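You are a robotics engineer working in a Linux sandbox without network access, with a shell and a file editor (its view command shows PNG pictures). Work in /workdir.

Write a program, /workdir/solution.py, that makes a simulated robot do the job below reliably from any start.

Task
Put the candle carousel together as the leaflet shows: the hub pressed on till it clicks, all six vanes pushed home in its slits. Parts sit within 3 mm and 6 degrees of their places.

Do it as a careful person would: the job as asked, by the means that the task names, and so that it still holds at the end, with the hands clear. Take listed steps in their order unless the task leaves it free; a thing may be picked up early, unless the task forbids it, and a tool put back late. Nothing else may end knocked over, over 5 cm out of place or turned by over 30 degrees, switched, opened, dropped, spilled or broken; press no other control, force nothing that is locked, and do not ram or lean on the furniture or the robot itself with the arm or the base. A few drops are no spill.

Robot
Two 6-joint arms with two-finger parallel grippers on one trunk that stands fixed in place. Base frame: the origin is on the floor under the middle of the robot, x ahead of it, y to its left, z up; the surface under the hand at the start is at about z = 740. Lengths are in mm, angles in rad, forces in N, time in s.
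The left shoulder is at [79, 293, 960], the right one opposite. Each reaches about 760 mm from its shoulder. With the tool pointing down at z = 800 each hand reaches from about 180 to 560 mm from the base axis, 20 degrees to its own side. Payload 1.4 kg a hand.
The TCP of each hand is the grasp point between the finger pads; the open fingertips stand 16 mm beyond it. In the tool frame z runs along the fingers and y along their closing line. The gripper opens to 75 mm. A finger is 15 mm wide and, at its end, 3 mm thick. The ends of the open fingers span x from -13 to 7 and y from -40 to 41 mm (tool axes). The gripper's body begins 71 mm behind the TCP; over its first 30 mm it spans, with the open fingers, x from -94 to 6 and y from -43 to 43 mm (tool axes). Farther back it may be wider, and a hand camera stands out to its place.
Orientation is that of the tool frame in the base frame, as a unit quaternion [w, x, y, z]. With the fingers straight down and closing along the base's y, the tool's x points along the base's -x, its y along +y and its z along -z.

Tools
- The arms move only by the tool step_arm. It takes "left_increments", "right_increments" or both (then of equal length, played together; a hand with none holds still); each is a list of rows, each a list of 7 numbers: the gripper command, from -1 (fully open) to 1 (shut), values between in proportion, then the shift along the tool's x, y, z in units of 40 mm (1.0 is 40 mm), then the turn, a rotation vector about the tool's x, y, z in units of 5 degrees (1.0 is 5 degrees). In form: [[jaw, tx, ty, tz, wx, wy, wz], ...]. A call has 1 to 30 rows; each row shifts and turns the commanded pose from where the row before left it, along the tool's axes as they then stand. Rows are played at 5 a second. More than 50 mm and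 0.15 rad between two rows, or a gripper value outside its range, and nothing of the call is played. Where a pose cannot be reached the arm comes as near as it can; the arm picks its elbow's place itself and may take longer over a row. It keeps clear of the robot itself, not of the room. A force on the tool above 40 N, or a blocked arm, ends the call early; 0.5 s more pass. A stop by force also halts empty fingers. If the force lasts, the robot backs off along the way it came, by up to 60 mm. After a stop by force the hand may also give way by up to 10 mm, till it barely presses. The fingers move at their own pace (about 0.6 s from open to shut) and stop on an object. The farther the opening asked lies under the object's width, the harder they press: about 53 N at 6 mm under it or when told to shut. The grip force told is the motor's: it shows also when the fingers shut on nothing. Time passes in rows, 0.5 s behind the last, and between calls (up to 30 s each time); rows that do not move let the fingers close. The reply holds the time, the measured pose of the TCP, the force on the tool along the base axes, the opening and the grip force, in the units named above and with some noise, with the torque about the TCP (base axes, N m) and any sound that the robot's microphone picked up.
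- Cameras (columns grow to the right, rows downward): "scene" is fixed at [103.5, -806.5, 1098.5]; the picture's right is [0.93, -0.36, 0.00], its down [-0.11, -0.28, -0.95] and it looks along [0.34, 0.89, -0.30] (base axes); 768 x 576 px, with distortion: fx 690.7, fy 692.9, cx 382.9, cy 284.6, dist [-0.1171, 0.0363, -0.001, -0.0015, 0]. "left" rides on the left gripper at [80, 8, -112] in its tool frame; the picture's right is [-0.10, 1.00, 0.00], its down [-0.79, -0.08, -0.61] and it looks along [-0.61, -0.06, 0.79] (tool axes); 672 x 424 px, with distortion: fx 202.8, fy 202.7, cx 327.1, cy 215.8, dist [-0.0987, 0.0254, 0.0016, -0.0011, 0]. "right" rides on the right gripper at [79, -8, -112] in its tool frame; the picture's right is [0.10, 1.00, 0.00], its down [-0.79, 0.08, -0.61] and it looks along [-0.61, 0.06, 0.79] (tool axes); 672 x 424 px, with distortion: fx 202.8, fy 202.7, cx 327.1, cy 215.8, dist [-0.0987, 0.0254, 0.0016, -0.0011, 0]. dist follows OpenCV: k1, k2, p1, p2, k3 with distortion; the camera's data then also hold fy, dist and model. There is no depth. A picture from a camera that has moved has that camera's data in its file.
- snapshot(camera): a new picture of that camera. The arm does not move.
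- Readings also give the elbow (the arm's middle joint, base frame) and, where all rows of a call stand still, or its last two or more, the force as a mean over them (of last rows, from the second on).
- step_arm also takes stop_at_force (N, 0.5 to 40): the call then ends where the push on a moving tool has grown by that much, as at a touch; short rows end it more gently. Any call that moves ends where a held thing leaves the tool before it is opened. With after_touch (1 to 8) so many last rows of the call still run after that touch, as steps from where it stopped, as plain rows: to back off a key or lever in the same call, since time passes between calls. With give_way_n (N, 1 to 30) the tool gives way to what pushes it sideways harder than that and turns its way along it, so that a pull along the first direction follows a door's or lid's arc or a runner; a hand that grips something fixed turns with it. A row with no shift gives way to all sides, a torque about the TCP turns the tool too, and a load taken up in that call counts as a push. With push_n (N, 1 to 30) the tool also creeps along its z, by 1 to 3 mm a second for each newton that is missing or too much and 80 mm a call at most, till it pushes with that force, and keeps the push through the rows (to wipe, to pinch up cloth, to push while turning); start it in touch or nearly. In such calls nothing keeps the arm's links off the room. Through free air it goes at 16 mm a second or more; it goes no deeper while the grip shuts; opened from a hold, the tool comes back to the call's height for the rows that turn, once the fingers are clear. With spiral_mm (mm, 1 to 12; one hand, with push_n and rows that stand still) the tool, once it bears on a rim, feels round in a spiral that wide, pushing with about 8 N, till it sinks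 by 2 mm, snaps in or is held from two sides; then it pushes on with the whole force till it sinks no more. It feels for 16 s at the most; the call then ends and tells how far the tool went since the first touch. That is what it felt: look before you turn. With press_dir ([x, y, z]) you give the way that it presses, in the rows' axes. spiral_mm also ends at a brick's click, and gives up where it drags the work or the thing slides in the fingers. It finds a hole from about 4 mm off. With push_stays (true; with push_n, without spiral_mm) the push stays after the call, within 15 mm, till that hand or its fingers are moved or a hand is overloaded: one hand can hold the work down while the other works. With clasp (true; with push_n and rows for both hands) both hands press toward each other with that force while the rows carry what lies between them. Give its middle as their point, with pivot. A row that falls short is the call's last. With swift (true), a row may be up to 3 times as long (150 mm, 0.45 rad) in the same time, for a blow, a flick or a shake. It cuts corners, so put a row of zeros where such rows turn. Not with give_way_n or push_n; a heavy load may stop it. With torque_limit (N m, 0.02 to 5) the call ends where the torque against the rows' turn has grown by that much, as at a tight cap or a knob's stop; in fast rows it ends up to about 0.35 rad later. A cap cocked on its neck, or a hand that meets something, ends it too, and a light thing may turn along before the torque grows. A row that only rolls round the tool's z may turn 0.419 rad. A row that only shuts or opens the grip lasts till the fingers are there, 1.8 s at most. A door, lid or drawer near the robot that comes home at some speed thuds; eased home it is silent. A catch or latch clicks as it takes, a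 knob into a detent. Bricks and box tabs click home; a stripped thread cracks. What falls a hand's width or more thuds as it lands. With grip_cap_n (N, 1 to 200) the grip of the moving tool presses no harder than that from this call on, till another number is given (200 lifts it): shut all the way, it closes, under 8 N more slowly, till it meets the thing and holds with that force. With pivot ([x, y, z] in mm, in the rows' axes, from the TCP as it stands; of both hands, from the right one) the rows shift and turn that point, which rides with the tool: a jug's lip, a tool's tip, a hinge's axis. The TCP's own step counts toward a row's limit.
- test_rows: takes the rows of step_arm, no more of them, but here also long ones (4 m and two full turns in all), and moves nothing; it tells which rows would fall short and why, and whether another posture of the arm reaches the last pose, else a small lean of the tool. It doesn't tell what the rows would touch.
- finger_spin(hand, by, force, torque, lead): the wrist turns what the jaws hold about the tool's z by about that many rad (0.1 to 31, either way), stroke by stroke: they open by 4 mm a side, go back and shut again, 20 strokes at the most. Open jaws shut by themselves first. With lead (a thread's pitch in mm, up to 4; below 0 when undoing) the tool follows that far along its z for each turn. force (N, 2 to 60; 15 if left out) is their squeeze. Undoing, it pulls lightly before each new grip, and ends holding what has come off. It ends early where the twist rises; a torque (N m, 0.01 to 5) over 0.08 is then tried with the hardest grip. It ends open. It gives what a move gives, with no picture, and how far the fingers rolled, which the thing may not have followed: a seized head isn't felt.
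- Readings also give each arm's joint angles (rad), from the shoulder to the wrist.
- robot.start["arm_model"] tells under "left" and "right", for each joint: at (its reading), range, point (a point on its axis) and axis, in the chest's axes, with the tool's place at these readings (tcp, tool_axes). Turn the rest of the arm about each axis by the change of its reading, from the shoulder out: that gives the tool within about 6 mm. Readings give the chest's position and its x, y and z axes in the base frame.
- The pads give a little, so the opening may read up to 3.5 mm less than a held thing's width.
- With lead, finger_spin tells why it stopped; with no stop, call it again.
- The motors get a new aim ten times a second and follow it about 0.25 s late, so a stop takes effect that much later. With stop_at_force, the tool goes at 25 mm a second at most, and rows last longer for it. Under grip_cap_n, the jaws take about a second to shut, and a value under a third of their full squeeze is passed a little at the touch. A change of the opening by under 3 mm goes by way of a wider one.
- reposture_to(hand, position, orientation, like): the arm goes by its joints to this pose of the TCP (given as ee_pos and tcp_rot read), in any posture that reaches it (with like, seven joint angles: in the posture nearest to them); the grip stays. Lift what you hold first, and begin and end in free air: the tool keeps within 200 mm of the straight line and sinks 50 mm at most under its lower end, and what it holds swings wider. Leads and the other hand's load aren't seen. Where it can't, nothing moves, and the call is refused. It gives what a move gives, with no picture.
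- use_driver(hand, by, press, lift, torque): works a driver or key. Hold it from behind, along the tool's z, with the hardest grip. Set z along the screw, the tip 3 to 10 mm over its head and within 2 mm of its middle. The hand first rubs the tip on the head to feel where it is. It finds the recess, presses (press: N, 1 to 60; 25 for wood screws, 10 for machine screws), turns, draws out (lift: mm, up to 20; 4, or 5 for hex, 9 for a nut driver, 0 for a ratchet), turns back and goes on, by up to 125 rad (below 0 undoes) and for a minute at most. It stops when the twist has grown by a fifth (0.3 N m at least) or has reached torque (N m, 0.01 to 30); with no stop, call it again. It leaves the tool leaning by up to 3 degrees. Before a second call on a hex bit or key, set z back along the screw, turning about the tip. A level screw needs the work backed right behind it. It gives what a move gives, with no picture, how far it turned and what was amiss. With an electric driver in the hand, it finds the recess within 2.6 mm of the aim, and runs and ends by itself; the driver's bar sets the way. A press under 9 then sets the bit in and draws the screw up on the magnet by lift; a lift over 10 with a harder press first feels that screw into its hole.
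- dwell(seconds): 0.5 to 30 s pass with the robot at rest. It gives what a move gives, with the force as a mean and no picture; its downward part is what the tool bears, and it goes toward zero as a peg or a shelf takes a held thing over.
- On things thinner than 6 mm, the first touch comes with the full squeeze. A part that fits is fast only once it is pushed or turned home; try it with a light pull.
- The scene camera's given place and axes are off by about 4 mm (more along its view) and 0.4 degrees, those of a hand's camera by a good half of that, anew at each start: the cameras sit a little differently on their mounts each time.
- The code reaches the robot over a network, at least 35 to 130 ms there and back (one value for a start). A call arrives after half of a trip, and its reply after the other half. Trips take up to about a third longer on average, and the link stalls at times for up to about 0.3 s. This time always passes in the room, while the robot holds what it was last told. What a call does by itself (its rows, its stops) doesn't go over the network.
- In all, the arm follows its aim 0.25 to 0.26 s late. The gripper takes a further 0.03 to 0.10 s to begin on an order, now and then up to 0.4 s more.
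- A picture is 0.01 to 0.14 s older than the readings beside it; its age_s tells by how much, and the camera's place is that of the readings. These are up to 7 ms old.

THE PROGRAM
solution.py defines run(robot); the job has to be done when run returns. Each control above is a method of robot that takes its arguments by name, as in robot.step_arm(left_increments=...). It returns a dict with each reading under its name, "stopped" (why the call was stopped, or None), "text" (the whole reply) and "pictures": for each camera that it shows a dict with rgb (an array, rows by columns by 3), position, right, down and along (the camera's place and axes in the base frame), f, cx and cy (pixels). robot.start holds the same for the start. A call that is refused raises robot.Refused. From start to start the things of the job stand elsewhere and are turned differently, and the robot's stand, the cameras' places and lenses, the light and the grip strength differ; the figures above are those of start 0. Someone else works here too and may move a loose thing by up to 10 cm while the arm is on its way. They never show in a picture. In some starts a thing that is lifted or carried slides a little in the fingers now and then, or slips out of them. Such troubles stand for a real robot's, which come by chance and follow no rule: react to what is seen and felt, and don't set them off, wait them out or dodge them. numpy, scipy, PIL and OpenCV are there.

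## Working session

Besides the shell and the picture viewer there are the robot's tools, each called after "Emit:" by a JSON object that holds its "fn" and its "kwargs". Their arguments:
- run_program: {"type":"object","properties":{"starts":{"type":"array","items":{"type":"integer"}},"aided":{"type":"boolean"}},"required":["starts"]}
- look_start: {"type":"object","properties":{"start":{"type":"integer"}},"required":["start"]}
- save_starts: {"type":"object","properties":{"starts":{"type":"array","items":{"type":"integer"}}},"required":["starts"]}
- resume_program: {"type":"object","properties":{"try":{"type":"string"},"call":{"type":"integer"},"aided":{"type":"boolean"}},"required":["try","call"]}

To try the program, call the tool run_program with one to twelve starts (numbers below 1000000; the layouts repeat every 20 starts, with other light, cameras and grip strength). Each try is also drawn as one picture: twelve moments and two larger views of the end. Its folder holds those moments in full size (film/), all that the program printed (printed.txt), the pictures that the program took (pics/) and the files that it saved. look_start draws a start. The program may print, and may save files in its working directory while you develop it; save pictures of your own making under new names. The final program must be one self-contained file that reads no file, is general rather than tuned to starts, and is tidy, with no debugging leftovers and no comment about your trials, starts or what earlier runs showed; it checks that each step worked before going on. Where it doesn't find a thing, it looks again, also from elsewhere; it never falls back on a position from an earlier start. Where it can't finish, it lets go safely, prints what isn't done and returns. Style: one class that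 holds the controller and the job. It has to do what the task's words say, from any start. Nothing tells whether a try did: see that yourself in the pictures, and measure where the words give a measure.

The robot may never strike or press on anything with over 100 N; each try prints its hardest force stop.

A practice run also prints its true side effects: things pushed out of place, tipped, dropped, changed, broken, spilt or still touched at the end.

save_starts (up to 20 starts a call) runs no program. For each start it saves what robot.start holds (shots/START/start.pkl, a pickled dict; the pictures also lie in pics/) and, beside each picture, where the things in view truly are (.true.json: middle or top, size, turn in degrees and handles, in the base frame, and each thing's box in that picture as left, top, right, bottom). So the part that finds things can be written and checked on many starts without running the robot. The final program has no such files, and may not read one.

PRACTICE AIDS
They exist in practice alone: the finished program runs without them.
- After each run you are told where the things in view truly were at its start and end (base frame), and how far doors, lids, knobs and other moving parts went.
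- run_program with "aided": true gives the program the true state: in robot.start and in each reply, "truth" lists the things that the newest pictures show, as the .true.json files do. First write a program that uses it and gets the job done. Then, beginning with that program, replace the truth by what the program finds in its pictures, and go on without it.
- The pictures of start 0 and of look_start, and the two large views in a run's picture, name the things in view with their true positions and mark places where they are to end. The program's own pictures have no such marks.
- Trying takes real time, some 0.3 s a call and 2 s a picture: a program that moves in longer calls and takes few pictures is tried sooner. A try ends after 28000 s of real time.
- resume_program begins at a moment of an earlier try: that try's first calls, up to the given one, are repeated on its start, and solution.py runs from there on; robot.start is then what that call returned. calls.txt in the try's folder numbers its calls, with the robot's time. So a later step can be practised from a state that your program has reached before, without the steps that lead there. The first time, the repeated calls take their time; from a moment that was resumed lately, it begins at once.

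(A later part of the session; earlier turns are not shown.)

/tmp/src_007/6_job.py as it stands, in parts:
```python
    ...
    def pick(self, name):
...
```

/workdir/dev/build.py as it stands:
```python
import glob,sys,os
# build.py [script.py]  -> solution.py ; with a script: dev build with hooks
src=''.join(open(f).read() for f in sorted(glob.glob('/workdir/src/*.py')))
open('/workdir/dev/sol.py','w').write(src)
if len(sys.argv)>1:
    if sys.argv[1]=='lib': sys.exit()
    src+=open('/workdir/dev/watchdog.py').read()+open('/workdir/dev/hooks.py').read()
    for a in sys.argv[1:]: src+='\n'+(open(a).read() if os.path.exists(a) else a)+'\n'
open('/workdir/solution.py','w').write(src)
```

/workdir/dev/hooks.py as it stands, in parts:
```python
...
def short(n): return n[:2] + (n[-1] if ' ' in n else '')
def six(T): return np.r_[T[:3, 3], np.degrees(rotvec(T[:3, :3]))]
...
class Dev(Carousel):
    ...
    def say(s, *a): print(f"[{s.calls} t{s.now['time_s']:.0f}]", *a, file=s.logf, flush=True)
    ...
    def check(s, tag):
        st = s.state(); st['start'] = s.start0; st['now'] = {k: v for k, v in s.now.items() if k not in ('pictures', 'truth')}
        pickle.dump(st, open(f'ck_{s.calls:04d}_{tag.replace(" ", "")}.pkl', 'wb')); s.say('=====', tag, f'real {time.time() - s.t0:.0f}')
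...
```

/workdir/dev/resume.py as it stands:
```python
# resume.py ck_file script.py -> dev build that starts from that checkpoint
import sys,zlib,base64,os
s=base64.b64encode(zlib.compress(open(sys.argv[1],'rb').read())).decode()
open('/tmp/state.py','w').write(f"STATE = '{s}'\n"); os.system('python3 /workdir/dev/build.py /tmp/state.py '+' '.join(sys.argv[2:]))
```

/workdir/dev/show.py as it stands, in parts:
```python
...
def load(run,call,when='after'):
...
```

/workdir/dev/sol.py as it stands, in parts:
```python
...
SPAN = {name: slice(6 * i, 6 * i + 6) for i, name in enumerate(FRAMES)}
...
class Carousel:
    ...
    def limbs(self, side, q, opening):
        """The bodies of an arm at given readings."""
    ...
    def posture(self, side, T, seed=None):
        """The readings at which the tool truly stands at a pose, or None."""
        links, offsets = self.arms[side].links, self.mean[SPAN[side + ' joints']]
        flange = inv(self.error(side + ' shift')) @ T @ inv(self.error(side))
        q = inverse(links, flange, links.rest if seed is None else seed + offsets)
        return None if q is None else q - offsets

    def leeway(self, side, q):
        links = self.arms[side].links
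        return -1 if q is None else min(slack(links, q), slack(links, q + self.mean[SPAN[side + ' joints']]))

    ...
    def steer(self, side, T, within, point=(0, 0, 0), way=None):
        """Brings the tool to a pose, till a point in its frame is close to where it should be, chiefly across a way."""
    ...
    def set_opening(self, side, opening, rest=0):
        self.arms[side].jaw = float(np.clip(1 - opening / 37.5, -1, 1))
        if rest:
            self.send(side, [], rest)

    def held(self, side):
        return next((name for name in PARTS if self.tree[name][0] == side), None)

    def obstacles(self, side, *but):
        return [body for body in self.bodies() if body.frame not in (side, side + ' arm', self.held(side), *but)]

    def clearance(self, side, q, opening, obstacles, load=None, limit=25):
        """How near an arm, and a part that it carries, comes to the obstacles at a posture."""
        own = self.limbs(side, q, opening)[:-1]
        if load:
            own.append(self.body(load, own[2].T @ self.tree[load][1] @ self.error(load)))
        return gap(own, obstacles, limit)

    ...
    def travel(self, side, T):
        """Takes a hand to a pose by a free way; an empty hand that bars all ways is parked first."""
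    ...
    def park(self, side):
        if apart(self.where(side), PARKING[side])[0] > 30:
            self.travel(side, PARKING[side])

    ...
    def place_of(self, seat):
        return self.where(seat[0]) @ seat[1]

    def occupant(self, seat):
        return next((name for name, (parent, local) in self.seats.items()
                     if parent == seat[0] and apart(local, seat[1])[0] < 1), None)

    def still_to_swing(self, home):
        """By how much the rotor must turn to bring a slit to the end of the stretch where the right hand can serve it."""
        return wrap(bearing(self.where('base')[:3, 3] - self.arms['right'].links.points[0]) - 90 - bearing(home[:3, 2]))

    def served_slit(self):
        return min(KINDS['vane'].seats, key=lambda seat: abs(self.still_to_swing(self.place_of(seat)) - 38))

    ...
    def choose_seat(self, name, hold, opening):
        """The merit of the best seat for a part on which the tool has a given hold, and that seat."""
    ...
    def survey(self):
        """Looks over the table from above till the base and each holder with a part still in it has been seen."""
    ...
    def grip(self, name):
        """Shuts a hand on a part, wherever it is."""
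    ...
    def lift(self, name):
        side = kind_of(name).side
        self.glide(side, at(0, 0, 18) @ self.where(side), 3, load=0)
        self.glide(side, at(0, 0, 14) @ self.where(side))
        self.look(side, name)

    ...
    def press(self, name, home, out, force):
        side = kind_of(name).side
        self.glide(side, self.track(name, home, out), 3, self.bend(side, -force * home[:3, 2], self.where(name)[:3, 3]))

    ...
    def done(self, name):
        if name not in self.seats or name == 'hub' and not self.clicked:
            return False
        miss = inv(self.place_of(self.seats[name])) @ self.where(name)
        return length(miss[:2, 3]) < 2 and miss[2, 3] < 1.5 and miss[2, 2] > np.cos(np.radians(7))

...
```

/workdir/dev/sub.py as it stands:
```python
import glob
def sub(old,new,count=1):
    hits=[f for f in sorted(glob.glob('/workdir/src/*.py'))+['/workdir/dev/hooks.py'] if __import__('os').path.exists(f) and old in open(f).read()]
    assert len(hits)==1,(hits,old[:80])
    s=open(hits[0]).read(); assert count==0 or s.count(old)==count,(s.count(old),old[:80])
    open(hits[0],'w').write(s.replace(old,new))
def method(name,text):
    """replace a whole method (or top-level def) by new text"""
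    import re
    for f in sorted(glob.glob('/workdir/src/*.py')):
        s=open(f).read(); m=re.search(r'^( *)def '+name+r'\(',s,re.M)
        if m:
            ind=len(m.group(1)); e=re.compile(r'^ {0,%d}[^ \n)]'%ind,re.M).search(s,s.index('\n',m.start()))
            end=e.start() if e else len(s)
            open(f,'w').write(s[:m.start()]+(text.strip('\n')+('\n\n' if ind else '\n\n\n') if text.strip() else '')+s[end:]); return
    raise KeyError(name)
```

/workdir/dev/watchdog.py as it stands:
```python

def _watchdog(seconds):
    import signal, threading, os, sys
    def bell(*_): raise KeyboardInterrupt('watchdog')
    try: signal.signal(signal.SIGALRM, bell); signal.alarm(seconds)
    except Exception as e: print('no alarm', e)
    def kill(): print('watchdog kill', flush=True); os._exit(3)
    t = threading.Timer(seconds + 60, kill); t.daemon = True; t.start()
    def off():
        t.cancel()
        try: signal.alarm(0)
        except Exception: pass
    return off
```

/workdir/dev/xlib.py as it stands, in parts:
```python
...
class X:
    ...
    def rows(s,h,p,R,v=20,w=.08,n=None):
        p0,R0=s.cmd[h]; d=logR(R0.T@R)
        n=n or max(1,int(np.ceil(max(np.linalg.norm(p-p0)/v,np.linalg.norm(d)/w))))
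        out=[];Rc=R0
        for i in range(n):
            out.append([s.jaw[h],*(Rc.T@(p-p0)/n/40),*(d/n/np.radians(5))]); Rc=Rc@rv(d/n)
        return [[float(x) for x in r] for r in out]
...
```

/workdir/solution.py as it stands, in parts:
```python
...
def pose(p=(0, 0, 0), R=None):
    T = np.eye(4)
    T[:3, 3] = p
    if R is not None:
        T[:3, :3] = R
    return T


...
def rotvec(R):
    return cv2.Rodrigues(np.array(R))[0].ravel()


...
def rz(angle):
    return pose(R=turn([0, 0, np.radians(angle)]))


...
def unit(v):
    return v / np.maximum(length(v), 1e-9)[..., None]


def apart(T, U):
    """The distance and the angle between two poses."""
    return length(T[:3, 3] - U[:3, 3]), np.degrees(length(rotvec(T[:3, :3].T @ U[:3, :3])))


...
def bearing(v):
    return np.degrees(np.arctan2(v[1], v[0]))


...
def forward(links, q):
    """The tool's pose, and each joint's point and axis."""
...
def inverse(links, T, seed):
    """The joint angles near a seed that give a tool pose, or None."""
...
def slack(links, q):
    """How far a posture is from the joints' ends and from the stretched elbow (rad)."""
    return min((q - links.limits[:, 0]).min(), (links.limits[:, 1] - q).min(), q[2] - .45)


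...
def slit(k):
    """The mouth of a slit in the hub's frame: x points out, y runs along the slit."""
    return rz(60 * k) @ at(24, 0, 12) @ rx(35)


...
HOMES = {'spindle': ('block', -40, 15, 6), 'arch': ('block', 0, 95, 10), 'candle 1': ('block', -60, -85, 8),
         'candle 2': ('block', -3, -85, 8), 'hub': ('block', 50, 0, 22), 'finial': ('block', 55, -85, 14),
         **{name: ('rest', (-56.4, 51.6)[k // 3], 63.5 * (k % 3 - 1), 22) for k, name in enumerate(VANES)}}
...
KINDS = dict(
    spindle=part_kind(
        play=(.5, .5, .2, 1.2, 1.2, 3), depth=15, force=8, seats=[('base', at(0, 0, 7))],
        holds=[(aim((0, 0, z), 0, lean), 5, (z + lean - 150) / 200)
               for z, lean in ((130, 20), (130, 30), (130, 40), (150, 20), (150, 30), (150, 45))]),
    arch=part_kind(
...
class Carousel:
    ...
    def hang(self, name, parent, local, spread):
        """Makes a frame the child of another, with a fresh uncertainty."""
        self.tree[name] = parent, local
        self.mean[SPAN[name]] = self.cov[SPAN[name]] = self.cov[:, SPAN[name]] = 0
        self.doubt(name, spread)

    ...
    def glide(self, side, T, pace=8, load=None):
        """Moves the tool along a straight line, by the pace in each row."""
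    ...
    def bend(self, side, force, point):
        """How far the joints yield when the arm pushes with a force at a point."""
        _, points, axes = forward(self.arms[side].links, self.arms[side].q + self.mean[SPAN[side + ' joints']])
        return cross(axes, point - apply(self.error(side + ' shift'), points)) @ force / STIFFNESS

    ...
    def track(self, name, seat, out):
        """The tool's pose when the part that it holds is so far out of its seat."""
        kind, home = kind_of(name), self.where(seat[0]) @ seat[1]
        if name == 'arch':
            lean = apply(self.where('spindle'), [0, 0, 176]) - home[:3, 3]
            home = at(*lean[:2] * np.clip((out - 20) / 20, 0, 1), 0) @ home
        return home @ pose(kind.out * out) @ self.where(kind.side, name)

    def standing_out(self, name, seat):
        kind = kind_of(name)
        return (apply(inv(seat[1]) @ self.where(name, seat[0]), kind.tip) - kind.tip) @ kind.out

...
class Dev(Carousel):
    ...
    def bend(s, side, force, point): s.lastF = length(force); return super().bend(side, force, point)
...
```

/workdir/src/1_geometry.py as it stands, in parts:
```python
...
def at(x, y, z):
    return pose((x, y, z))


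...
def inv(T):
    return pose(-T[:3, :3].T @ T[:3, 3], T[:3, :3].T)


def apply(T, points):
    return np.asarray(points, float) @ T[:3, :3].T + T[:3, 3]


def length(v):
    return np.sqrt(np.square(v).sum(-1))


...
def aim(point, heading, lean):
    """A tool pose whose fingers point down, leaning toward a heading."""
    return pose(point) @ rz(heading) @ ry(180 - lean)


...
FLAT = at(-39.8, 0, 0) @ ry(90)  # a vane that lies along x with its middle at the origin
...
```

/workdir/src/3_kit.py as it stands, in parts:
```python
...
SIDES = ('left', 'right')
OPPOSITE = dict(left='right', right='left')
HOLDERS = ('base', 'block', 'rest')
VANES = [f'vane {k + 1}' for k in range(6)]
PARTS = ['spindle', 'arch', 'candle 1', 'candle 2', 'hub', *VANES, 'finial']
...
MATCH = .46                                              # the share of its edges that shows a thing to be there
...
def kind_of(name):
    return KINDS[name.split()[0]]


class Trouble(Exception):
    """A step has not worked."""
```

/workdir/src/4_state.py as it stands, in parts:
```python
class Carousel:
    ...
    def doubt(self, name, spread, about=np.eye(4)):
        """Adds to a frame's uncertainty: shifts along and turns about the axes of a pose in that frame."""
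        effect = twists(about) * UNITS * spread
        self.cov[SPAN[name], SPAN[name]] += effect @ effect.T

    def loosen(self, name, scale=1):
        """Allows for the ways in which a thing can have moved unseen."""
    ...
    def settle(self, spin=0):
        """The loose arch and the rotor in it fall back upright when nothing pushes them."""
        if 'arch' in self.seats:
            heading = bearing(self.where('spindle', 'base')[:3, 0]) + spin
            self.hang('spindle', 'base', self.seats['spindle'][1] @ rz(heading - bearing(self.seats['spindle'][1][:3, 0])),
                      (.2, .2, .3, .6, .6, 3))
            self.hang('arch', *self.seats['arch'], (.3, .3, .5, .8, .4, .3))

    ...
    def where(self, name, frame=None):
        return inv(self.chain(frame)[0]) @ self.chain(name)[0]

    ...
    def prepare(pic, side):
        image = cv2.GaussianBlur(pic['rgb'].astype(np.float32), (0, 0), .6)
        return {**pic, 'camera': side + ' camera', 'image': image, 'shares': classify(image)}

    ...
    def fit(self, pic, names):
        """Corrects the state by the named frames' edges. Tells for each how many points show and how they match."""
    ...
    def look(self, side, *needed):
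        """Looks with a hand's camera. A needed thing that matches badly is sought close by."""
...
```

```bash
cd /workdir; cat > /tmp/e.py <<'E'
import sys; sys.path.insert(0,'/workdir/dev')
from sub import sub, method
sub("aim((0, 0, 18), 0, lean) @ at(0, 0, -10), 16.5","aim((0, 0, 19.5), 0, lean) @ at(0, 0, -10), 16.5")
sub("if self.occupant((parent, local)) in (None, name):","if not self.occupant((parent, local)):")
sub("                    merit += self.choose_seat(name, hold, width + 12)[0]\n","                    merit += 1 if name in self.seats else self.choose_seat(name, hold, width + 12)[0]\n")
method('assemble','''
    def assemble(self, name):
        """Puts a part in its place; one that already stands in its seat is pushed home."""
        if not self.held(kind_of(name).side):
            self.grip(name)
            if name not in self.seats:
                self.lift(name)
        if name in self.seats:
            self.finish(name, self.seats[name], self.place_of(self.seats[name]))
        else:
            self.finish(name, *self.insert(name))

    def next_part(self, tries):
        """The first part in the leaflet's order that needs work, or the vane by which the rotor is turned on for it."""
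        wanted = [name for name in PARTS if not self.done(name) and (name not in self.seats or tries[name] < 4)]
        name = self.held('left') or self.held('right') or next(iter(wanted), None)
        if name not in VANES or self.held('right'):
            return name
        near = [vane for vane in wanted if vane in VANES and vane in self.seats
                and -8 < self.still_to_swing(self.place_of(self.seats[vane])) < 68]
        return next(iter(near), None) or self.occupant(self.served_slit()) or next(v for v in VANES if v not in self.seats)

    def inspect(self):
        """Looks at the finished carousel from above with each hand, taking no part's place for granted."""
        self.settle()
        for name in PARTS[2:]:
            self.doubt(name, (.2, .2, 0, 0, 0, 0) if name == 'hub' else (.3, .3, 1, 1, 1, 1))
        for side, sign in zip(SIDES, (1, -1)):
            self.park(OPPOSITE[side])
            self.set_opening(side, 75)
            self.travel(side, aim(self.where('base')[:3, 3] + [-30, sign * 40, 275], -sign * 35, 25))
            self.look(side, 'base', 'hub', *VANES, 'finial')

    def recover(self):
        """Draws the hands back after a step has gone wrong, and looks again where things are."""
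        for side in SIDES:
            name, arm = self.held(side), self.arms[side]
            if name and self.now[side + '_opening'] < 2:
                raise Trouble(f'the {name} is lost')
            if not name:
                self.set_opening(side, max(self.now[side + '_opening'], 37.5 * (1 - arm.jaw)) + 12, 3)
        self.settle()
        self.survey()

    def work(self):
        for side in SIDES:
            self.fit(self.prepare(self.now['pictures'][side], side), [side])
        self.survey()
        tries, inspected = dict.fromkeys(PARTS, 0), False
        for _ in range(40):
            name = self.next_part(tries)
            try:
                if name:
                    tries[name], inspected = tries[name] + 1, False
                    if tries[name] > 6:
                        break
                    self.assemble(name)
                elif inspected:
                    break
                else:
                    inspected = True
                    self.inspect()
            except Trouble as trouble:
                print(f'{name or "inspection"}: {trouble}')
                self.recover()
        for side in SIDES:
            self.park(side)
''')
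method('calibrate','')
sub("""        missing = {'base'} | {self.tree[name][0] for name in PARTS} & set(HOLDERS)
""","""        missing = {'base'} | {self.tree[name][0] for name in PARTS} & set(HOLDERS)
""")
# hooks
sub("""HALF = dict(base=18, spindle=88, arch=74, finial=19, candle=32, vane=0,""","""HALF = dict(base=18, spindle=88, arch=74, finial=19, candle=32, vane=41.5,""")
sub("""    def pick(s, name): s.check('pick ' + name); return super().pick(name)
    def place(s, name): s.check('place ' + name); s.pushing = name; return super().place(name)
    def push(s, name, seat, *a):
        s.ps = (name, seat); s.trace = []; s.check('push ' + name)
        try: return super().push(name, seat, *a)
        finally: s.ps = None; s.say('  push', ' '.join(s.trace))
""","""    def grip(s, name): s.check('pick ' + name); s.pushing = name; return super().grip(name)
    def insert(s, name): s.check('place ' + name); s.pushing = name; return super().insert(name)
    def finish(s, name, *a):
        s.check('finish ' + name); super().finish(name, *a)
        s.say('  DONE' if s.done(name) else '  NOTDONE', name, six(inv(s.place_of(s.seats[name])) @ s.where(name)), s.tr())
    def swing(s, name, home): r = super().swing(name, home); s.say('  swing', s.tr()); return r
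    def inspect(s):
        s.check('inspect'); super().inspect()
        for n in s.seats: s.say('  insp', n, six(inv(s.place_of(s.seats[n])) @ s.where(n)))
    def recover(s): s.check('recover'); s.say('  TROUBLE', __import__('sys').exc_info()[1], s.tr(True)); return super().recover()
    def tr(s, every=False):
        t = s.now.get('truth') or []; H = [np.array(x['centre']) for x in t if x['name'].endswith('hub')]
        return ' '.join(f"{x['name'].split()[-1][:2]}{np.array(x['centre']).astype(int)}{x['yaw']:.0f}/{x['tilt']}".replace('  ', ' ') + (f"r{length((x['centre'] - H[0])[:2]):.1f}" if H and x['name'].endswith('vane') and x['centre'][2] > 800 else '')
                        for x in t if every or x['name'].split()[-1] in ('hub', 'arch', (s.pushing or ' x').split()[0]) and x['centre'][2] > 790)
    def push(s, name, home, *a):
        s.ps = (name, home); s.trace = []
        try: return super().push(name, home, *a)
        finally: s.ps = None; s.say('  push', ' '.join(s.trace), s.tr() if name in VANES else '')
""")
sub("""n, seat = s.ps; k = kind_of(n); rel = inv(seat[1]) @ s.where(n, seat[0]); d = apply(rel, k.tip) - k.tip; o = d @ k.out
                s.trace.append(f"{o:.1f}/{length(d - o * k.out):.1f}@{s.lastF:.0f}({length(np.array(s.now[side + '_contact_force'])):.0f})")""",
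"""n, home = s.ps; d = (inv(home) @ s.where(n))[:3, 3]
                s.trace.append(f"{d[2]:.1f}/{length(d[:2]):.1f}" + (f'@{s.lastF:.0f}' if s.lastF else ''))""")
sub("""    def steer(s, side, T, point=(0, 0, 0), *a, **k):
        c = s.calls; super().steer(side, T, point, *a, **k)""","""    def steer(s, side, T, within, point=(0, 0, 0), *a):
        c = s.calls; super().steer(side, T, within, point, *a)""")
sub("leeway {s.leeway(side, goal):.2f}","leeway {s.leeway(side, s.arms[side].q):.2f}")
sub("""'LOST ' + ','.join(map(short, r[1])) if r[1] else ''""","""' '.join('LOST:' + short(n) for n, v in r.items() if v < MATCH)""")
E
python3 /tmp/e.py; python3 dev/build.py lib
python3 - <<'E'
import sys; sys.path.insert(0,'/workdir/dev')
import pickle
st=pickle.load(open('/workdir/runs/007_start0/ck_0376_pushhub.pkl','rb')); print(st.keys()); print(st['seats'].keys(), st['tree']['vane 1'], st['tree']['hub'][0])
E
```

```text
dict_keys(['calls', 'pushing', 'tree', 'mean', 'cov', 'arms', 'seats', 'clicks', 'match', 'first', 'ps', 'trace', 'lastF', 'after', 'start', 'now'])
dict_keys(['spindle', 'arch', 'candle 1', 'candle 2']) ('rest', array([[  1. ,   0. ,   0. , -56.4],
       [  0. ,   1. ,   0. , -63.5],
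       [  0. ,   0. ,   1. ,  22. ],
       [  0. ,   0. ,   0. ,   1. ]])) left
```

```bash
cd /workdir; cat > /tmp/e.py <<'E'
import sys; sys.path.insert(0,'/workdir/dev')
from sub import sub, method
sub('''    def work(self):
        for side in SIDES:
            self.fit(self.prepare(self.now['pictures'][side], side), [side])
        self.survey()
''','''    def begin(self):
        for side in SIDES:
            self.fit(self.prepare(self.now['pictures'][side], side), [side])
        self.survey()

    def work(self):
''')
E
python3 /tmp/e.py; cat > /tmp/s.py <<'E'
LIMIT = 2000
def script(c):
    for n in VANES: c.hang(n, 'rest', at(*HOMES[n][1:]) @ FLAT, KINDS['vane'].play, inv(FLAT))
    name = 'hub'; s = 'left'; c.ps = None
    seat = min((('spindle', at(0, 0, 164) @ rz(60 * k)) for k in range(6)), key=lambda x: apart(c.where('spindle') @ x[1], c.where('hub'))[1])
    c.look('left'); home = c.place_of(seat); c.steer(s, c.track(name, home, 14), .5); c.push(name, home, -3); c.finish(name, seat, home)
    name = 'vane 1'; r = 'right'; c.grip(name); c.lift(name); seat, home = c.insert(name); c.push(name, home, -3); c.press(name, home, -.5, 0)
    try:
        K = min(range(6), key=lambda k: abs(bearing((c.where('hub') @ slit(k))[:3, 0]) + 81))
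        G = rz(60 * K) @ aim((0, 0, 20), -30, 50) @ at(0, 0, -8)
        c.set_opening(s, 66); c.travel(s, c.where('hub') @ G @ at(0, 0, -45))
        for back in (25, 0): c.look(s); c.steer(s, c.where('hub') @ G @ at(0, 0, -back), .7)
        c.set_opening(s, 52, 1); c.set_opening(s, 0, 3); c.say(c.now['left_opening'], c.tr())
        TL = c.where(s); way = -home[:3, 2]; P = c.where('hub')[:3, 3] + [0, 0, 12]
        for f in (3, 6, 10, 14, 18, 22, 26, 29, 22, 14, 7, 2, 0):
            c.glide(r, c.track(name, home, 0), load=c.bend(r, f * way, P))
            c.glide(s, TL, load=c.bend(s, -f * way, P))
            c.say('F', f, round(c.standing_out(name, home), 1), c.now['right_contact_force'], c.now['left_contact_force'], c.tr())
        for o in (2, 4, 6, 8, 4, 1):
            c.press(name, home, o, 0); c.say('pull', o, c.tr())
    except Trouble as e: c.say('exp', e)
    c.set_opening(s, 62, 3); c.glide(s, c.where(s) @ at(0, 0, -40), 6); c.park(s); c.loosen(name); c.settle(); c.look(r)
    c.finish(name, seat, c.place_of(seat))
    c.work()
E
python3 dev/resume.py runs/007_start0/ck_0376_pushhub.pkl /tmp/s.py; python3 -c "import ast;ast.parse(open('solution.py').read())"
```

```text
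(no output)
```

Emit:
{"fn": "resume_program", "kwargs": {"try": "007_start0", "call": 376, "aided": true}}

```text
start 0: the program ran to its end; ended at 615 s after 55 calls; force stops 0; side effects: cc vane0 is still touched; picture: runs/013_start0/film.png
truly, at the start (base frame, mm): carousel base middle [414.0, 26.0, 758.0], turned -96.0 degrees; tree spindle middle [408.0, 312.0, 834.0], turned -98.0 degrees; carousel arch middle [482.0, 261.0, 824.0], turned -98.0 degrees; finial middle [296.0, 232.0, 773.0], turned -98.0 degrees; small candle middle [312.0, 346.0, 780.0], turned -98.0 degrees; small candle middle [304.0, 289.0, 780.0], turned -98.0 degrees; carousel vane middle [355.0, -182.0, 762.0], turned -99.0 degrees; carousel vane middle [332.0, -288.0, 762.0], turned -102.0 degrees; carousel vane middle [417.0, -194.0, 762.0], turned -101.0 degrees; carousel vane middle [398.0, -301.0, 762.0], turned -98.0 degrees; carousel vane middle [478.0, -206.0, 762.0], turned -103.0 degrees; carousel vane middle [460.0, -313.0, 762.0], turned -100.0 degrees; slotted hub middle [381.0, 225.0, 774.0], turned -98.0 degrees; carousel parts block middle [388.0, 274.0, 751.0], turned -98.0 degrees; vane rest middle [406.0, -250.0, 750.0], turned -101.0 degrees; candle carousel leaflet middle [724.0, -43.0, 873.0], turned -98.0 degrees
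truly, at the end (base frame, mm): carousel base middle [414.0, 26.0, 758.0], turned -97.0 degrees; tree spindle middle [413.0, 28.0, 835.0], turned -141.0 degrees; carousel arch middle [413.0, 27.0, 825.0], turned 83.0 degrees; finial middle [296.0, 232.0, 773.0], turned -98.0 degrees; small candle middle [350.0, 33.0, 794.0], turned 160.0 degrees; small candle middle [477.0, 18.0, 794.0], turned -146.0 degrees; carousel vane middle [421.0, -23.0, 923.0], turned -80.0 degrees; carousel vane middle [332.0, -288.0, 762.0], turned -102.0 degrees; carousel vane middle [417.0, -194.0, 762.0], turned -101.0 degrees; carousel vane middle [398.0, -301.0, 762.0], turned -98.0 degrees; carousel vane middle [478.0, -206.0, 762.0], turned -103.0 degrees; carousel vane middle [460.0, -313.0, 762.0], turned -100.0 degrees; slotted hub middle [412.0, 29.0, 923.0], turned -140.0 degrees; vane rest middle [406.0, -250.0, 750.0], turned -101.0 degrees; carousel parts block middle [388.0, 274.0, 751.0], turned -98.0 degrees; candle carousel leaflet middle [724.0, -43.0, 873.0], turned -98.0 degrees
TROUBLE the left hand cannot reach that far
calls 431 sim 615.1 real 128
```

```bash
cd /workdir; cat > dev/lg.sh <<'E'
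#!/bin/bash
# lg.sh run [drop-regex] : compact log
sed -E "s/ (${2:-bl|re|fi|ca[12]}):[0-9]+\/[0-9]+//g; s/ +/ /g; s/\[ /[/g" runs/$1/log.txt | cut -c1-230
E
chmod +x dev/lg.sh; dev/lg.sh 013_start0 'bl|re|fi|ca[12]|va[2-6]'
```

```text
[377 t533] look l ar:176/81 ba:195/90 hu:141/83 sp:149/86 va1:25/92 | hu [-1.8 -0.8 194.1] true[1.1 -1.3 -1.1] tilt1
[380 t537] steer 3 [-0.2 0.3 -0.5] 0.1deg
[387 t544] NOTE ['heard: snap']
[388 t546] push 13.0/0.3 11.0/0.7@2 9.4/1.4@2 7.6/2.0@2 7.1/1.5@2 4.1/2.2@4 1.5/1.2@4 2.9/0.4 
[388 t546] ===== finish hub real 25
[388 t546] push 
[391 t549] look l ar:145/81 ba:191/90 hu:120/91 sp:123/87 va1:18/92 | hu [-0.3 0.8 182.4] true[0.3 -0.8 0.6] tilt0
[392 t549] look r ar:82/80 hu:93/81 sp:22/81 | hu [-0.4 1. 183.2] true[0.4 -1. -0.2] tilt0
[392 t549] DONE hub [-0.1 0.1 0.4 0.5 0.2 0.6] ar[413 26 824]83/0 hu[414 26 923]-141/0
[392 t549] ===== pick vane 1 real 33
[393 t556] travel right [349.6 -195.5 820.5] head 104 lean 1 leeway 0.79
[394 t556] look r ar:14/50 ba:53/89 va1:61/92 | va1 [214.2 -34.9 22. ] true[-0.6 1.7 -0. ] tilt0
[395 t559] steer 1 [-1.7 0.1 -0.5] 0.4deg
[396 t559] look r ba:26/60 va1:65/90 | va1 [214.1 -34.9 22. ] true[-0.5 1.7 -0. ] tilt0
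[397 t561] steer 1 [-0.5 0. 0.5] 0.3deg
[402 t567] look r ba:26/65 va1:78/86 | va1 [214.6 -35.3 50.1] true[-0.9 2.1 -0.1] tilt0
[402 t567] ===== place vane 1 real 54
[406 t576] travel left [267.8 337.7 1029.9] head -0 lean 16 leeway 0.22
[407 t580] travel right [425.2 -78. 932.8] head 7 lean 35 leeway 0.92
[408 t580] look r ar:53/89 ba:103/89 hu:45/78 sp:43/91 va1:84/91 | va1 [83.8 24.7 183.4] true[0.9 -0.2 0.6] tilt35
[409 t588] travel left [430.8 135.3 1014.4] head 0 lean 20 leeway 0.28
[410 t588] look l ar:126/85 ba:102/88 hu:97/90 sp:122/87 va1:23/75 | va1 [84.5 24.4 184.1] true[0.1 0.1 -1.1] tilt35
[415 t595] steer 5 [0.6 0.8 0.7] 0.3deg
[416 t595] look r ar:66/88 ba:130/90 hu:64/63 sp:65/90 va1:88/89 | va1 [69. 22. 183.3] true[-0.1 -0.4 -0.3] tilt35
[417 t595] look l ar:140/85 ba:101/88 hu:95/90 sp:127/86 va1:17/72 | va1 [69. 22. 183.4] true[-0.1 -0.4 -0.4] tilt35
[418 t598] steer 1 [0.3 0. -0.3] 0.2deg
[422 t602] push 12.6/0.6 10.2/0.4 7.6/0.3 4.3/0.9 ar[414 26 824]83/0 va[423 -30 922]-80/35r57.7 hu[414 27 923]-141/0
[423 t602] look r ar:63/85 ba:144/88 hu:67/80 sp:83/88 va1:80/87 | va1 [54.5 16.2 182.1] true[-0. -0.5 -0.1] tilt35
[424 t602] look l ar:131/84 ba:98/87 hu:97/89 sp:123/86 | va1 [54.8 16.4 182. ] true[-0.3 -0.7 -0. ] tilt35
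[428 t608] push 1.3/0.6 -1.1/0.6 -3.0/0.6 -4.0/0.4 ar[413 28 825]83/1 va[422 -22 923]-80/35r52.8 hu[413 30 923]-141/2
[430 t614] exp the left arm was stopped: out of reach
[431 t615] EXC Trouble('the left hand cannot reach that far')
[431 t615] ===== end real 128
```

```bash
cd /workdir; tail -5 runs/013_start0/calls.txt | cut -c1-400; export OMP_NUM_THREADS=1; python3 - <<'E'
import sys,pickle; sys.path.insert(0,'/workdir/dev')
from sol import *; import show
np.set_printoptions(precision=2,suppress=True,linewidth=200)
r=pickle.load(open('runs/013_start0/rec.pkl','rb'))
d=[x for x in r if x['side']=='left'][-1]
print(np.degrees(d['q0'])); print(np.degrees(d['path'][::3])); print(np.degrees(d['q']),np.degrees(d['sag']))
c=show.ck('runs/013_start0/ck_0431_end.pkl'); print(np.degrees(c.arms['left'].links.limits.T), np.degrees(c.mean[SPAN['left joints']]))
E
```

```text
427 606.5 s step_arm
428 607.5 s step_arm
429 608.7 s step_arm
430 613.9 s step_arm
431 615.1 s step_arm
[ 26.05  24.45  66.72  71.76 100.3   22.85]
[[ 26.22  24.4   65.34  73.21 100.35  23.02]
 [ 26.71  23.21  61.41  77.35 100.49  23.49]
 [ 26.71  17.4   61.41  77.35 100.49  23.49]
 [ 26.48  18.11  61.49  77.47  98.45  19.47]
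 [ 25.88  20.    61.71  77.81  93.01   8.69]
 [ 25.    22.74  62.03  78.31  85.12  -6.91]
 [ 23.97  25.99  62.41  78.89  75.77 -25.42]
 [ 22.88  29.41  62.8   79.5   65.93 -44.88]
 [ 21.84  32.65  63.18  80.09  56.58 -63.38]
 [ 20.97  35.39  63.5   80.58  48.7  -78.99]
 [ 20.37  37.29  63.72  80.92  43.25 -89.77]
 [ 20.14  37.99  63.8   81.05  41.22 -93.79]]
[ 23.39  27.66  62.27  78.97  71.39 -34.21] [-0.32 -0.33  0.53 -0.4  -0.07 -0.24]
[[-148.  -88.    2.  -88.    2. -118.]
 [ 173.  118.  175.   88.  178.  118.]] [-0.72 -0.21  0.39 -0.89 -1.94  1.05]
```

```bash
cd /workdir; grep -rh "out of reach" runs/*/printed.txt runs/*/log.txt | cut -c1-400 | head; grep -rn "reach" dev/xlib.py dev/x2.py | head; ls runs/013_start0; cat runs/013_start0/printed.txt | head
```

```text
[430 t614] exp the left arm was stopped: out of reach
dev/x2.py:41:            if r['stopped'] or 'out of reach' in r['text']:
calls.txt
ck_0388_finishhub.pkl
ck_0392_pickvane1.pkl
ck_0402_placevane1.pkl
ck_0431_end.pkl
film
film.png
lk_0377.pkl
lk_0391.pkl
lk_0392.pkl
lk_0394.pkl
lk_0396.pkl
lk_0402.pkl
lk_0408.pkl
lk_0410.pkl
lk_0416.pkl
lk_0417.pkl
lk_0423.pkl
lk_0424.pkl
log.txt
pics
printed.txt
rec.pkl
solution.py
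TROUBLE the left hand cannot reach that far
calls 431 sim 615.1 real 128
```

```bash
cd /workdir; cat > /tmp/e.py <<'E'
import sys; sys.path.insert(0,'/workdir/dev')
from sub import sub, method
sub("or l.startswith('heard')]","or l.startswith('heard') or 'reach' in l]")
E
python3 /tmp/e.py; python3 dev/build.py lib; export OMP_NUM_THREADS=1; python3 - <<'E'
import sys,pickle; sys.path.insert(0,'/workdir/dev')
from sol import *; import show
np.set_printoptions(precision=2,suppress=True,linewidth=200)
r=pickle.load(open('runs/013_start0/rec.pkl','rb'))
d=[x for x in r if x['side']=='left'][-1]
c=show.ck('runs/013_start0/ck_0431_end.pkl')
R=c.limbs('right',c.arms['right'].q,32)
print([round(c.clearance('left',q,66,R,None,200)) for q in d['path']])
K = min(range(6), key=lambda k: abs(bearing((c.where('hub') @ slit(k))[:3, 0]) + 81))
for h in (-30,30):
  for lean in (50,60,70,80):
    G = rz(60 * K) @ aim((0, 0, 16), h, lean) @ at(0, 0, -8)
    print(h,lean,[ (round(c.leeway('left',q),2), round(c.clearance('left',q,60,R,None,200)), round(c.clearance('left',q,60,c.obstacles('left','hub'),None,50))) if q is not None else None for q in (c.posture('left',c.where('hub')@G@at(0,0,b)) for b in (0,-45))])
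E
```

```text
[35, 35, 34, 35, 35, 37, 38, 39, 39, 38, 35, 36, 34, 33, 36, 37, 35, 31, 29, 26, 24, 23, 24, 22, 23, 22, 21, 20, 20, 19, 18, 18, 18, 17]
-30 50 [(np.float64(0.36), -7, -7), (np.float64(0.14), 18, 18)]
-30 60 [(np.float64(0.36), 4, 3), (np.float64(0.08), 27, 27)]
-30 70 [(np.float64(0.28), 11, 12), (np.float64(-0.08), 36, 33)]
-30 80 [(np.float64(-0.02), 20, 13), (np.float64(-0.48), 43, 27)]
30 50 [(np.float64(0.99), -12, -12), (np.float64(0.94), -10, -10)]
30 60 [(np.float64(0.79), -12, -12), (np.float64(0.71), -4, -4)]
30 70 [(np.float64(0.63), -12, -12), (np.float64(0.51), 2, 2)]
30 80 [(np.float64(0.5), -9, -9), (np.float64(0.34), 7, 7)]
```

```bash
cd /workdir; cat > /tmp/s.py <<'E'
LIMIT = 2300
def probe(c):
    s = 'left'; arm = c.arms[s]; rng = np.random.default_rng(1); out = []; T0 = forward(arm.links, arm.command)[0]
    R = c.limbs('right', c.arms['right'].q, 32); P = c.where('right')[:3, 3]; t0 = time.time()
    for k in range(3000):
        if len(out) >= 110 or time.time() - t0 > 200: break
        end = aim(P + [0, 0, 70] + rng.normal(size=3) * 50, rng.uniform(-110, 70), rng.uniform(15, 80))
        d = unit(np.array([0, 1, .5]) + rng.normal(size=3) * .6)
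        qs = [inverse(arm.links, pose(d * u) @ end, arm.links.rest) for u in np.arange(260, -1, -4.)]
        ok = [q is not None and slack(arm.links, q) > .08 for q in qs]; sel = []
        for q, o in zip(qs, ok):
            if o:
                g = c.clearance(s, q, 75, R, None, 200)
                if g < 95: sel.append(q)
                if g < -10 or len(sel) == 29: break
            elif sel: break
        if len(sel) < 15 or c.clearance(s, sel[0], 75, R, None, 200) < 80: continue
        T = T0; rows = []
        for q in sel:
            U = forward(arm.links, q)[0]; step, T = inv(T) @ U, U
            rows.append(np.r_[-1, step[:3, 3] / 40, np.degrees(rotvec(step[:3, :3])) / 5].tolist())
        try: r = c.robot.r.test_rows(left_increments=rows)
        except Exception as e: r = dict(text=repr(e))
        out.append((sel, r['text']))
    pickle.dump(dict(out=out, right=c.arms['right'].q, cmd=c.arms['right'].command), open('probe.pkl', 'wb')); c.say('probe', len(out), out[0][1][:300])
def script(c):
    for n in VANES: c.hang(n, 'rest', at(*HOMES[n][1:]) @ FLAT, KINDS['vane'].play, inv(FLAT))
    name = 'hub'; s = 'left'; c.ps = None
    seat = min((('spindle', at(0, 0, 164) @ rz(60 * k)) for k in range(6)), key=lambda x: apart(c.where('spindle') @ x[1], c.where('hub'))[1])
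    c.look('left'); home = c.place_of(seat); c.steer(s, c.track(name, home, 14), .5); c.push(name, home, -3); c.finish(name, seat, home)
    holds = KINDS['vane'].holds; KINDS['vane'].holds = [(inv(FLAT) @ aim((19, 0, 0), 180, 30) @ at(0, 0, -10), 32, 0)]
    c.swung = lambda home, share=1: home; c.swing = lambda name, home: home
    name = 'vane 1'; r = 'right'; c.grip(name); c.lift(name); seat, home = c.insert(name); c.push(name, home, -3); c.press(name, home, -.5, 0)
    c.park(s); c.check('probe'); probe(c)
    try:
        K = min(range(6), key=lambda k: abs(bearing((c.where('hub') @ slit(k))[:3, 0]) + 81))
        G = rz(60 * K) @ aim((0, 0, 20), -30, 50) @ at(0, 0, -8)
        c.set_opening(s, 66); c.travel(s, c.where('hub') @ G @ at(0, 0, -45))
        for back in (25, 0): c.look(s); c.steer(s, c.where('hub') @ G @ at(0, 0, -back), .7)
        c.set_opening(s, 52, 1); c.set_opening(s, 0, 3); c.say(c.now['left_opening'], c.tr())
        TL = c.where(s); way = -home[:3, 2]; P = c.where('hub')[:3, 3] + [0, 0, 12]
        for f in (3, 6, 10, 14, 18, 22, 26, 29, 22, 14, 7, 2, 0):
            c.glide(r, c.track(name, home, 0), load=c.bend(r, f * way, P))
            c.glide(s, TL, load=c.bend(s, -f * way, P))
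            c.say('F', f, round(c.standing_out(name, home), 1), c.now['right_contact_force'], c.now['left_contact_force'], c.tr())
        for o in (2, 4, 6, 8, 4, 1):
            c.press(name, home, o, 0); c.say('pull', o, c.tr())
    except Trouble as e: c.say('exp', e)
    c.set_opening(s, 62, 3)
    try: c.glide(s, c.where(s) @ at(0, 0, -40), 6)
    except Trouble as e: c.say('exp', e)
    c.park(s); c.loosen(name); c.settle(); c.look(r)
    c.finish(name, seat, c.place_of(seat))
    KINDS['vane'].holds = holds; del c.swung, c.swing
    c.work()
E
python3 dev/resume.py runs/007_start0/ck_0376_pushhub.pkl /tmp/s.py; python3 -c "import ast;ast.parse(open('solution.py').read())"
```

```text
(no output)
```

Emit:
{"fn": "resume_program", "kwargs": {"try": "007_start0", "call": 376, "aided": true}}

```text
start 0: the program crashed; ended at 553 s after 19 calls; force stops 0; side effects: none; picture: runs/014_start0/film.png
truly, at the start (base frame, mm): carousel base middle [414.0, 26.0, 758.0], turned -96.0 degrees; tree spindle middle [408.0, 312.0, 834.0], turned -98.0 degrees; carousel arch middle [482.0, 261.0, 824.0], turned -98.0 degrees; finial middle [296.0, 232.0, 773.0], turned -98.0 degrees; small candle middle [312.0, 346.0, 780.0], turned -98.0 degrees; small candle middle [304.0, 289.0, 780.0], turned -98.0 degrees; carousel vane middle [355.0, -182.0, 762.0], turned -99.0 degrees; carousel vane middle [332.0, -288.0, 762.0], turned -102.0 degrees; carousel vane middle [417.0, -194.0, 762.0], turned -101.0 degrees; carousel vane middle [398.0, -301.0, 762.0], turned -98.0 degrees; carousel vane middle [478.0, -206.0, 762.0], turned -103.0 degrees; carousel vane middle [460.0, -313.0, 762.0], turned -100.0 degrees; slotted hub middle [381.0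, 225.0, 774.0], turned -98.0 degrees; carousel parts block middle [388.0, 274.0, 751.0], turned -98.0 degrees; vane rest middle [406.0, -250.0, 750.0], turned -101.0 degrees; candle carousel leaflet middle [724.0, -43.0, 873.0], turned -98.0 degrees
truly, at the end (base frame, mm): carousel base middle [414.0, 26.0, 758.0], turned -97.0 degrees; tree spindle middle [414.0, 26.0, 835.0], turned -141.0 degrees; carousel arch middle [413.0, 26.0, 824.0], turned 83.0 degrees; finial middle [296.0, 232.0, 773.0], turned -98.0 degrees; small candle middle [350.0, 33.0, 794.0], turned 160.0 degrees; small candle middle [477.0, 18.0, 794.0], turned -146.0 degrees; carousel vane middle [355.0, -182.0, 762.0], turned -99.0 degrees; carousel vane middle [332.0, -288.0, 762.0], turned -102.0 degrees; carousel vane middle [417.0, -194.0, 762.0], turned -101.0 degrees; carousel vane middle [398.0, -301.0, 762.0], turned -98.0 degrees; carousel vane middle [478.0, -206.0, 762.0], turned -103.0 degrees; carousel vane middle [460.0, -313.0, 762.0], turned -100.0 degrees; slotted hub middle [414.0, 27.0, 923.0], turned -141.0 degrees; carousel parts block middle [388.0, 274.0, 751.0], turned -98.0 degrees; candle carousel leaflet middle [724.0, -43.0, 873.0], turned -98.0 degrees; vane rest middle [406.0, -250.0, 750.0], turned -101.0 degrees
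script
    name = 'vane 1'; r = 'right'; c.grip(name); c.lift(name); seat, home = c.insert(name); c.push(name, home, -3); c.press(name, home, -.5, 0)
                                  ~~~~~~^^^^^^
  File "solution.py", line 1302, in grip
    def grip(s, name): s.check('pick ' + name); s.pushing = name; return super().grip(name)
                       ~~~~~~~^^^^^^^^^^^^^^^^
  File "solution.py", line 1301, in check
    pickle.dump(st, open(f'ck_{s.calls:04d}_{tag.replace(" ", "")}.pkl', 'wb')); s.say('=====', tag, f'real {time.time() - s.t0:.0f}')
    ~~~~~~~~~~~^^^^^^^^^^^^^^^^^^^^^^^^^^^^^^^^^^^^^^^^^^^^^^^^^^^^^^^^^^^^^^^^
AttributeError: Can't get local object 'script.<locals>.<lambda>'

Traceback (most recent call last):
  File "solution.py", line 1364, in run
    if c: c.check('end'); pickle.dump(c.rec, open('rec.pkl', 'wb')); print('calls', c.calls, 'sim', c.now['time_s'], 'real', round(time.time() - c.t0))
          ~~~~~~~^^^^^^^
  File "solution.py", line 1301, in check
    pickle.dump(st, open(f'ck_{s.calls:04d}_{tag.replace(" ", "")}.pkl', 'wb')); s.say('=====', tag, f'real {time.time() - s.t0:.0f}')
    ~~~~~~~~~~~^^^^^^^^^^^^^^^^^^^^^^^^^^^^^^^^^^^^^^^^^^^^^^^^^^^^^^^^^^^^^^^^
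AttributeError: Can't get local object 'script.<locals>.<lambda>'
```

```bash
cd /workdir; python3 - <<'E'
import sys; sys.path.insert(0,'/workdir/dev')
from sub import sub
sub("if k not in ('robot', 'forms',","if not callable(v) and k not in ('robot', 'forms',")
E
python3 dev/resume.py runs/007_start0/ck_0376_pushhub.pkl /tmp/s.py; python3 -c "import ast;ast.parse(open('solution.py').read())"
```

```text
(no output)
```

Emit:
{"fn": "resume_program", "kwargs": {"try": "007_start0", "call": 376, "aided": true}}

```text
start 0: the program ran to its end; ended at 1540 s after 716 calls; force stops 0; side effects: none; picture: runs/015_start0/film.png
truly, at the start (base frame, mm): carousel base middle [414.0, 26.0, 758.0], turned -96.0 degrees; tree spindle middle [408.0, 312.0, 834.0], turned -98.0 degrees; carousel arch middle [482.0, 261.0, 824.0], turned -98.0 degrees; finial middle [296.0, 232.0, 773.0], turned -98.0 degrees; small candle middle [312.0, 346.0, 780.0], turned -98.0 degrees; small candle middle [304.0, 289.0, 780.0], turned -98.0 degrees; carousel vane middle [355.0, -182.0, 762.0], turned -99.0 degrees; carousel vane middle [332.0, -288.0, 762.0], turned -102.0 degrees; carousel vane middle [417.0, -194.0, 762.0], turned -101.0 degrees; carousel vane middle [398.0, -301.0, 762.0], turned -98.0 degrees; carousel vane middle [478.0, -206.0, 762.0], turned -103.0 degrees; carousel vane middle [460.0, -313.0, 762.0], turned -100.0 degrees; slotted hub middle [381.0, 225.0, 774.0], turned -98.0 degrees; carousel parts block middle [388.0, 274.0, 751.0], turned -98.0 degrees; vane rest middle [406.0, -250.0, 750.0], turned -101.0 degrees; candle carousel leaflet middle [724.0, -43.0, 873.0], turned -98.0 degrees
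truly, at the end (base frame, mm): carousel base middle [415.0, 26.0, 758.0], turned -97.0 degrees; tree spindle middle [415.0, 26.0, 835.0], turned 73.0 degrees; carousel arch middle [415.0, 26.0, 824.0], turned 83.0 degrees; finial middle [416.0, 26.0, 946.0], turned -31.0 degrees; small candle middle [351.0, 33.0, 794.0], turned 160.0 degrees; small candle middle [478.0, 18.0, 794.0], turned -146.0 degrees; carousel vane middle [380.0, 66.0, 919.0], turned 130.0 degrees; carousel vane middle [452.0, -13.0, 919.0], turned -47.0 degrees; carousel vane middle [432.0, 76.0, 919.0], turned 70.0 degrees; carousel vane middle [399.0, -25.0, 919.0], turned -108.0 degrees; carousel vane middle [467.0, 36.0, 919.0], turned 10.0 degrees; carousel vane middle [363.0, 15.0, 919.0], turned -170.0 degrees; slotted hub middle [415.0, 26.0, 923.0], turned 73.0 degrees; carousel parts block middle [388.0, 274.0, 751.0], turned -98.0 degrees; vane rest middle [406.0, -250.0, 750.0], turned -101.0 degrees
calls 1008 sim 1540.3 real 1993
```

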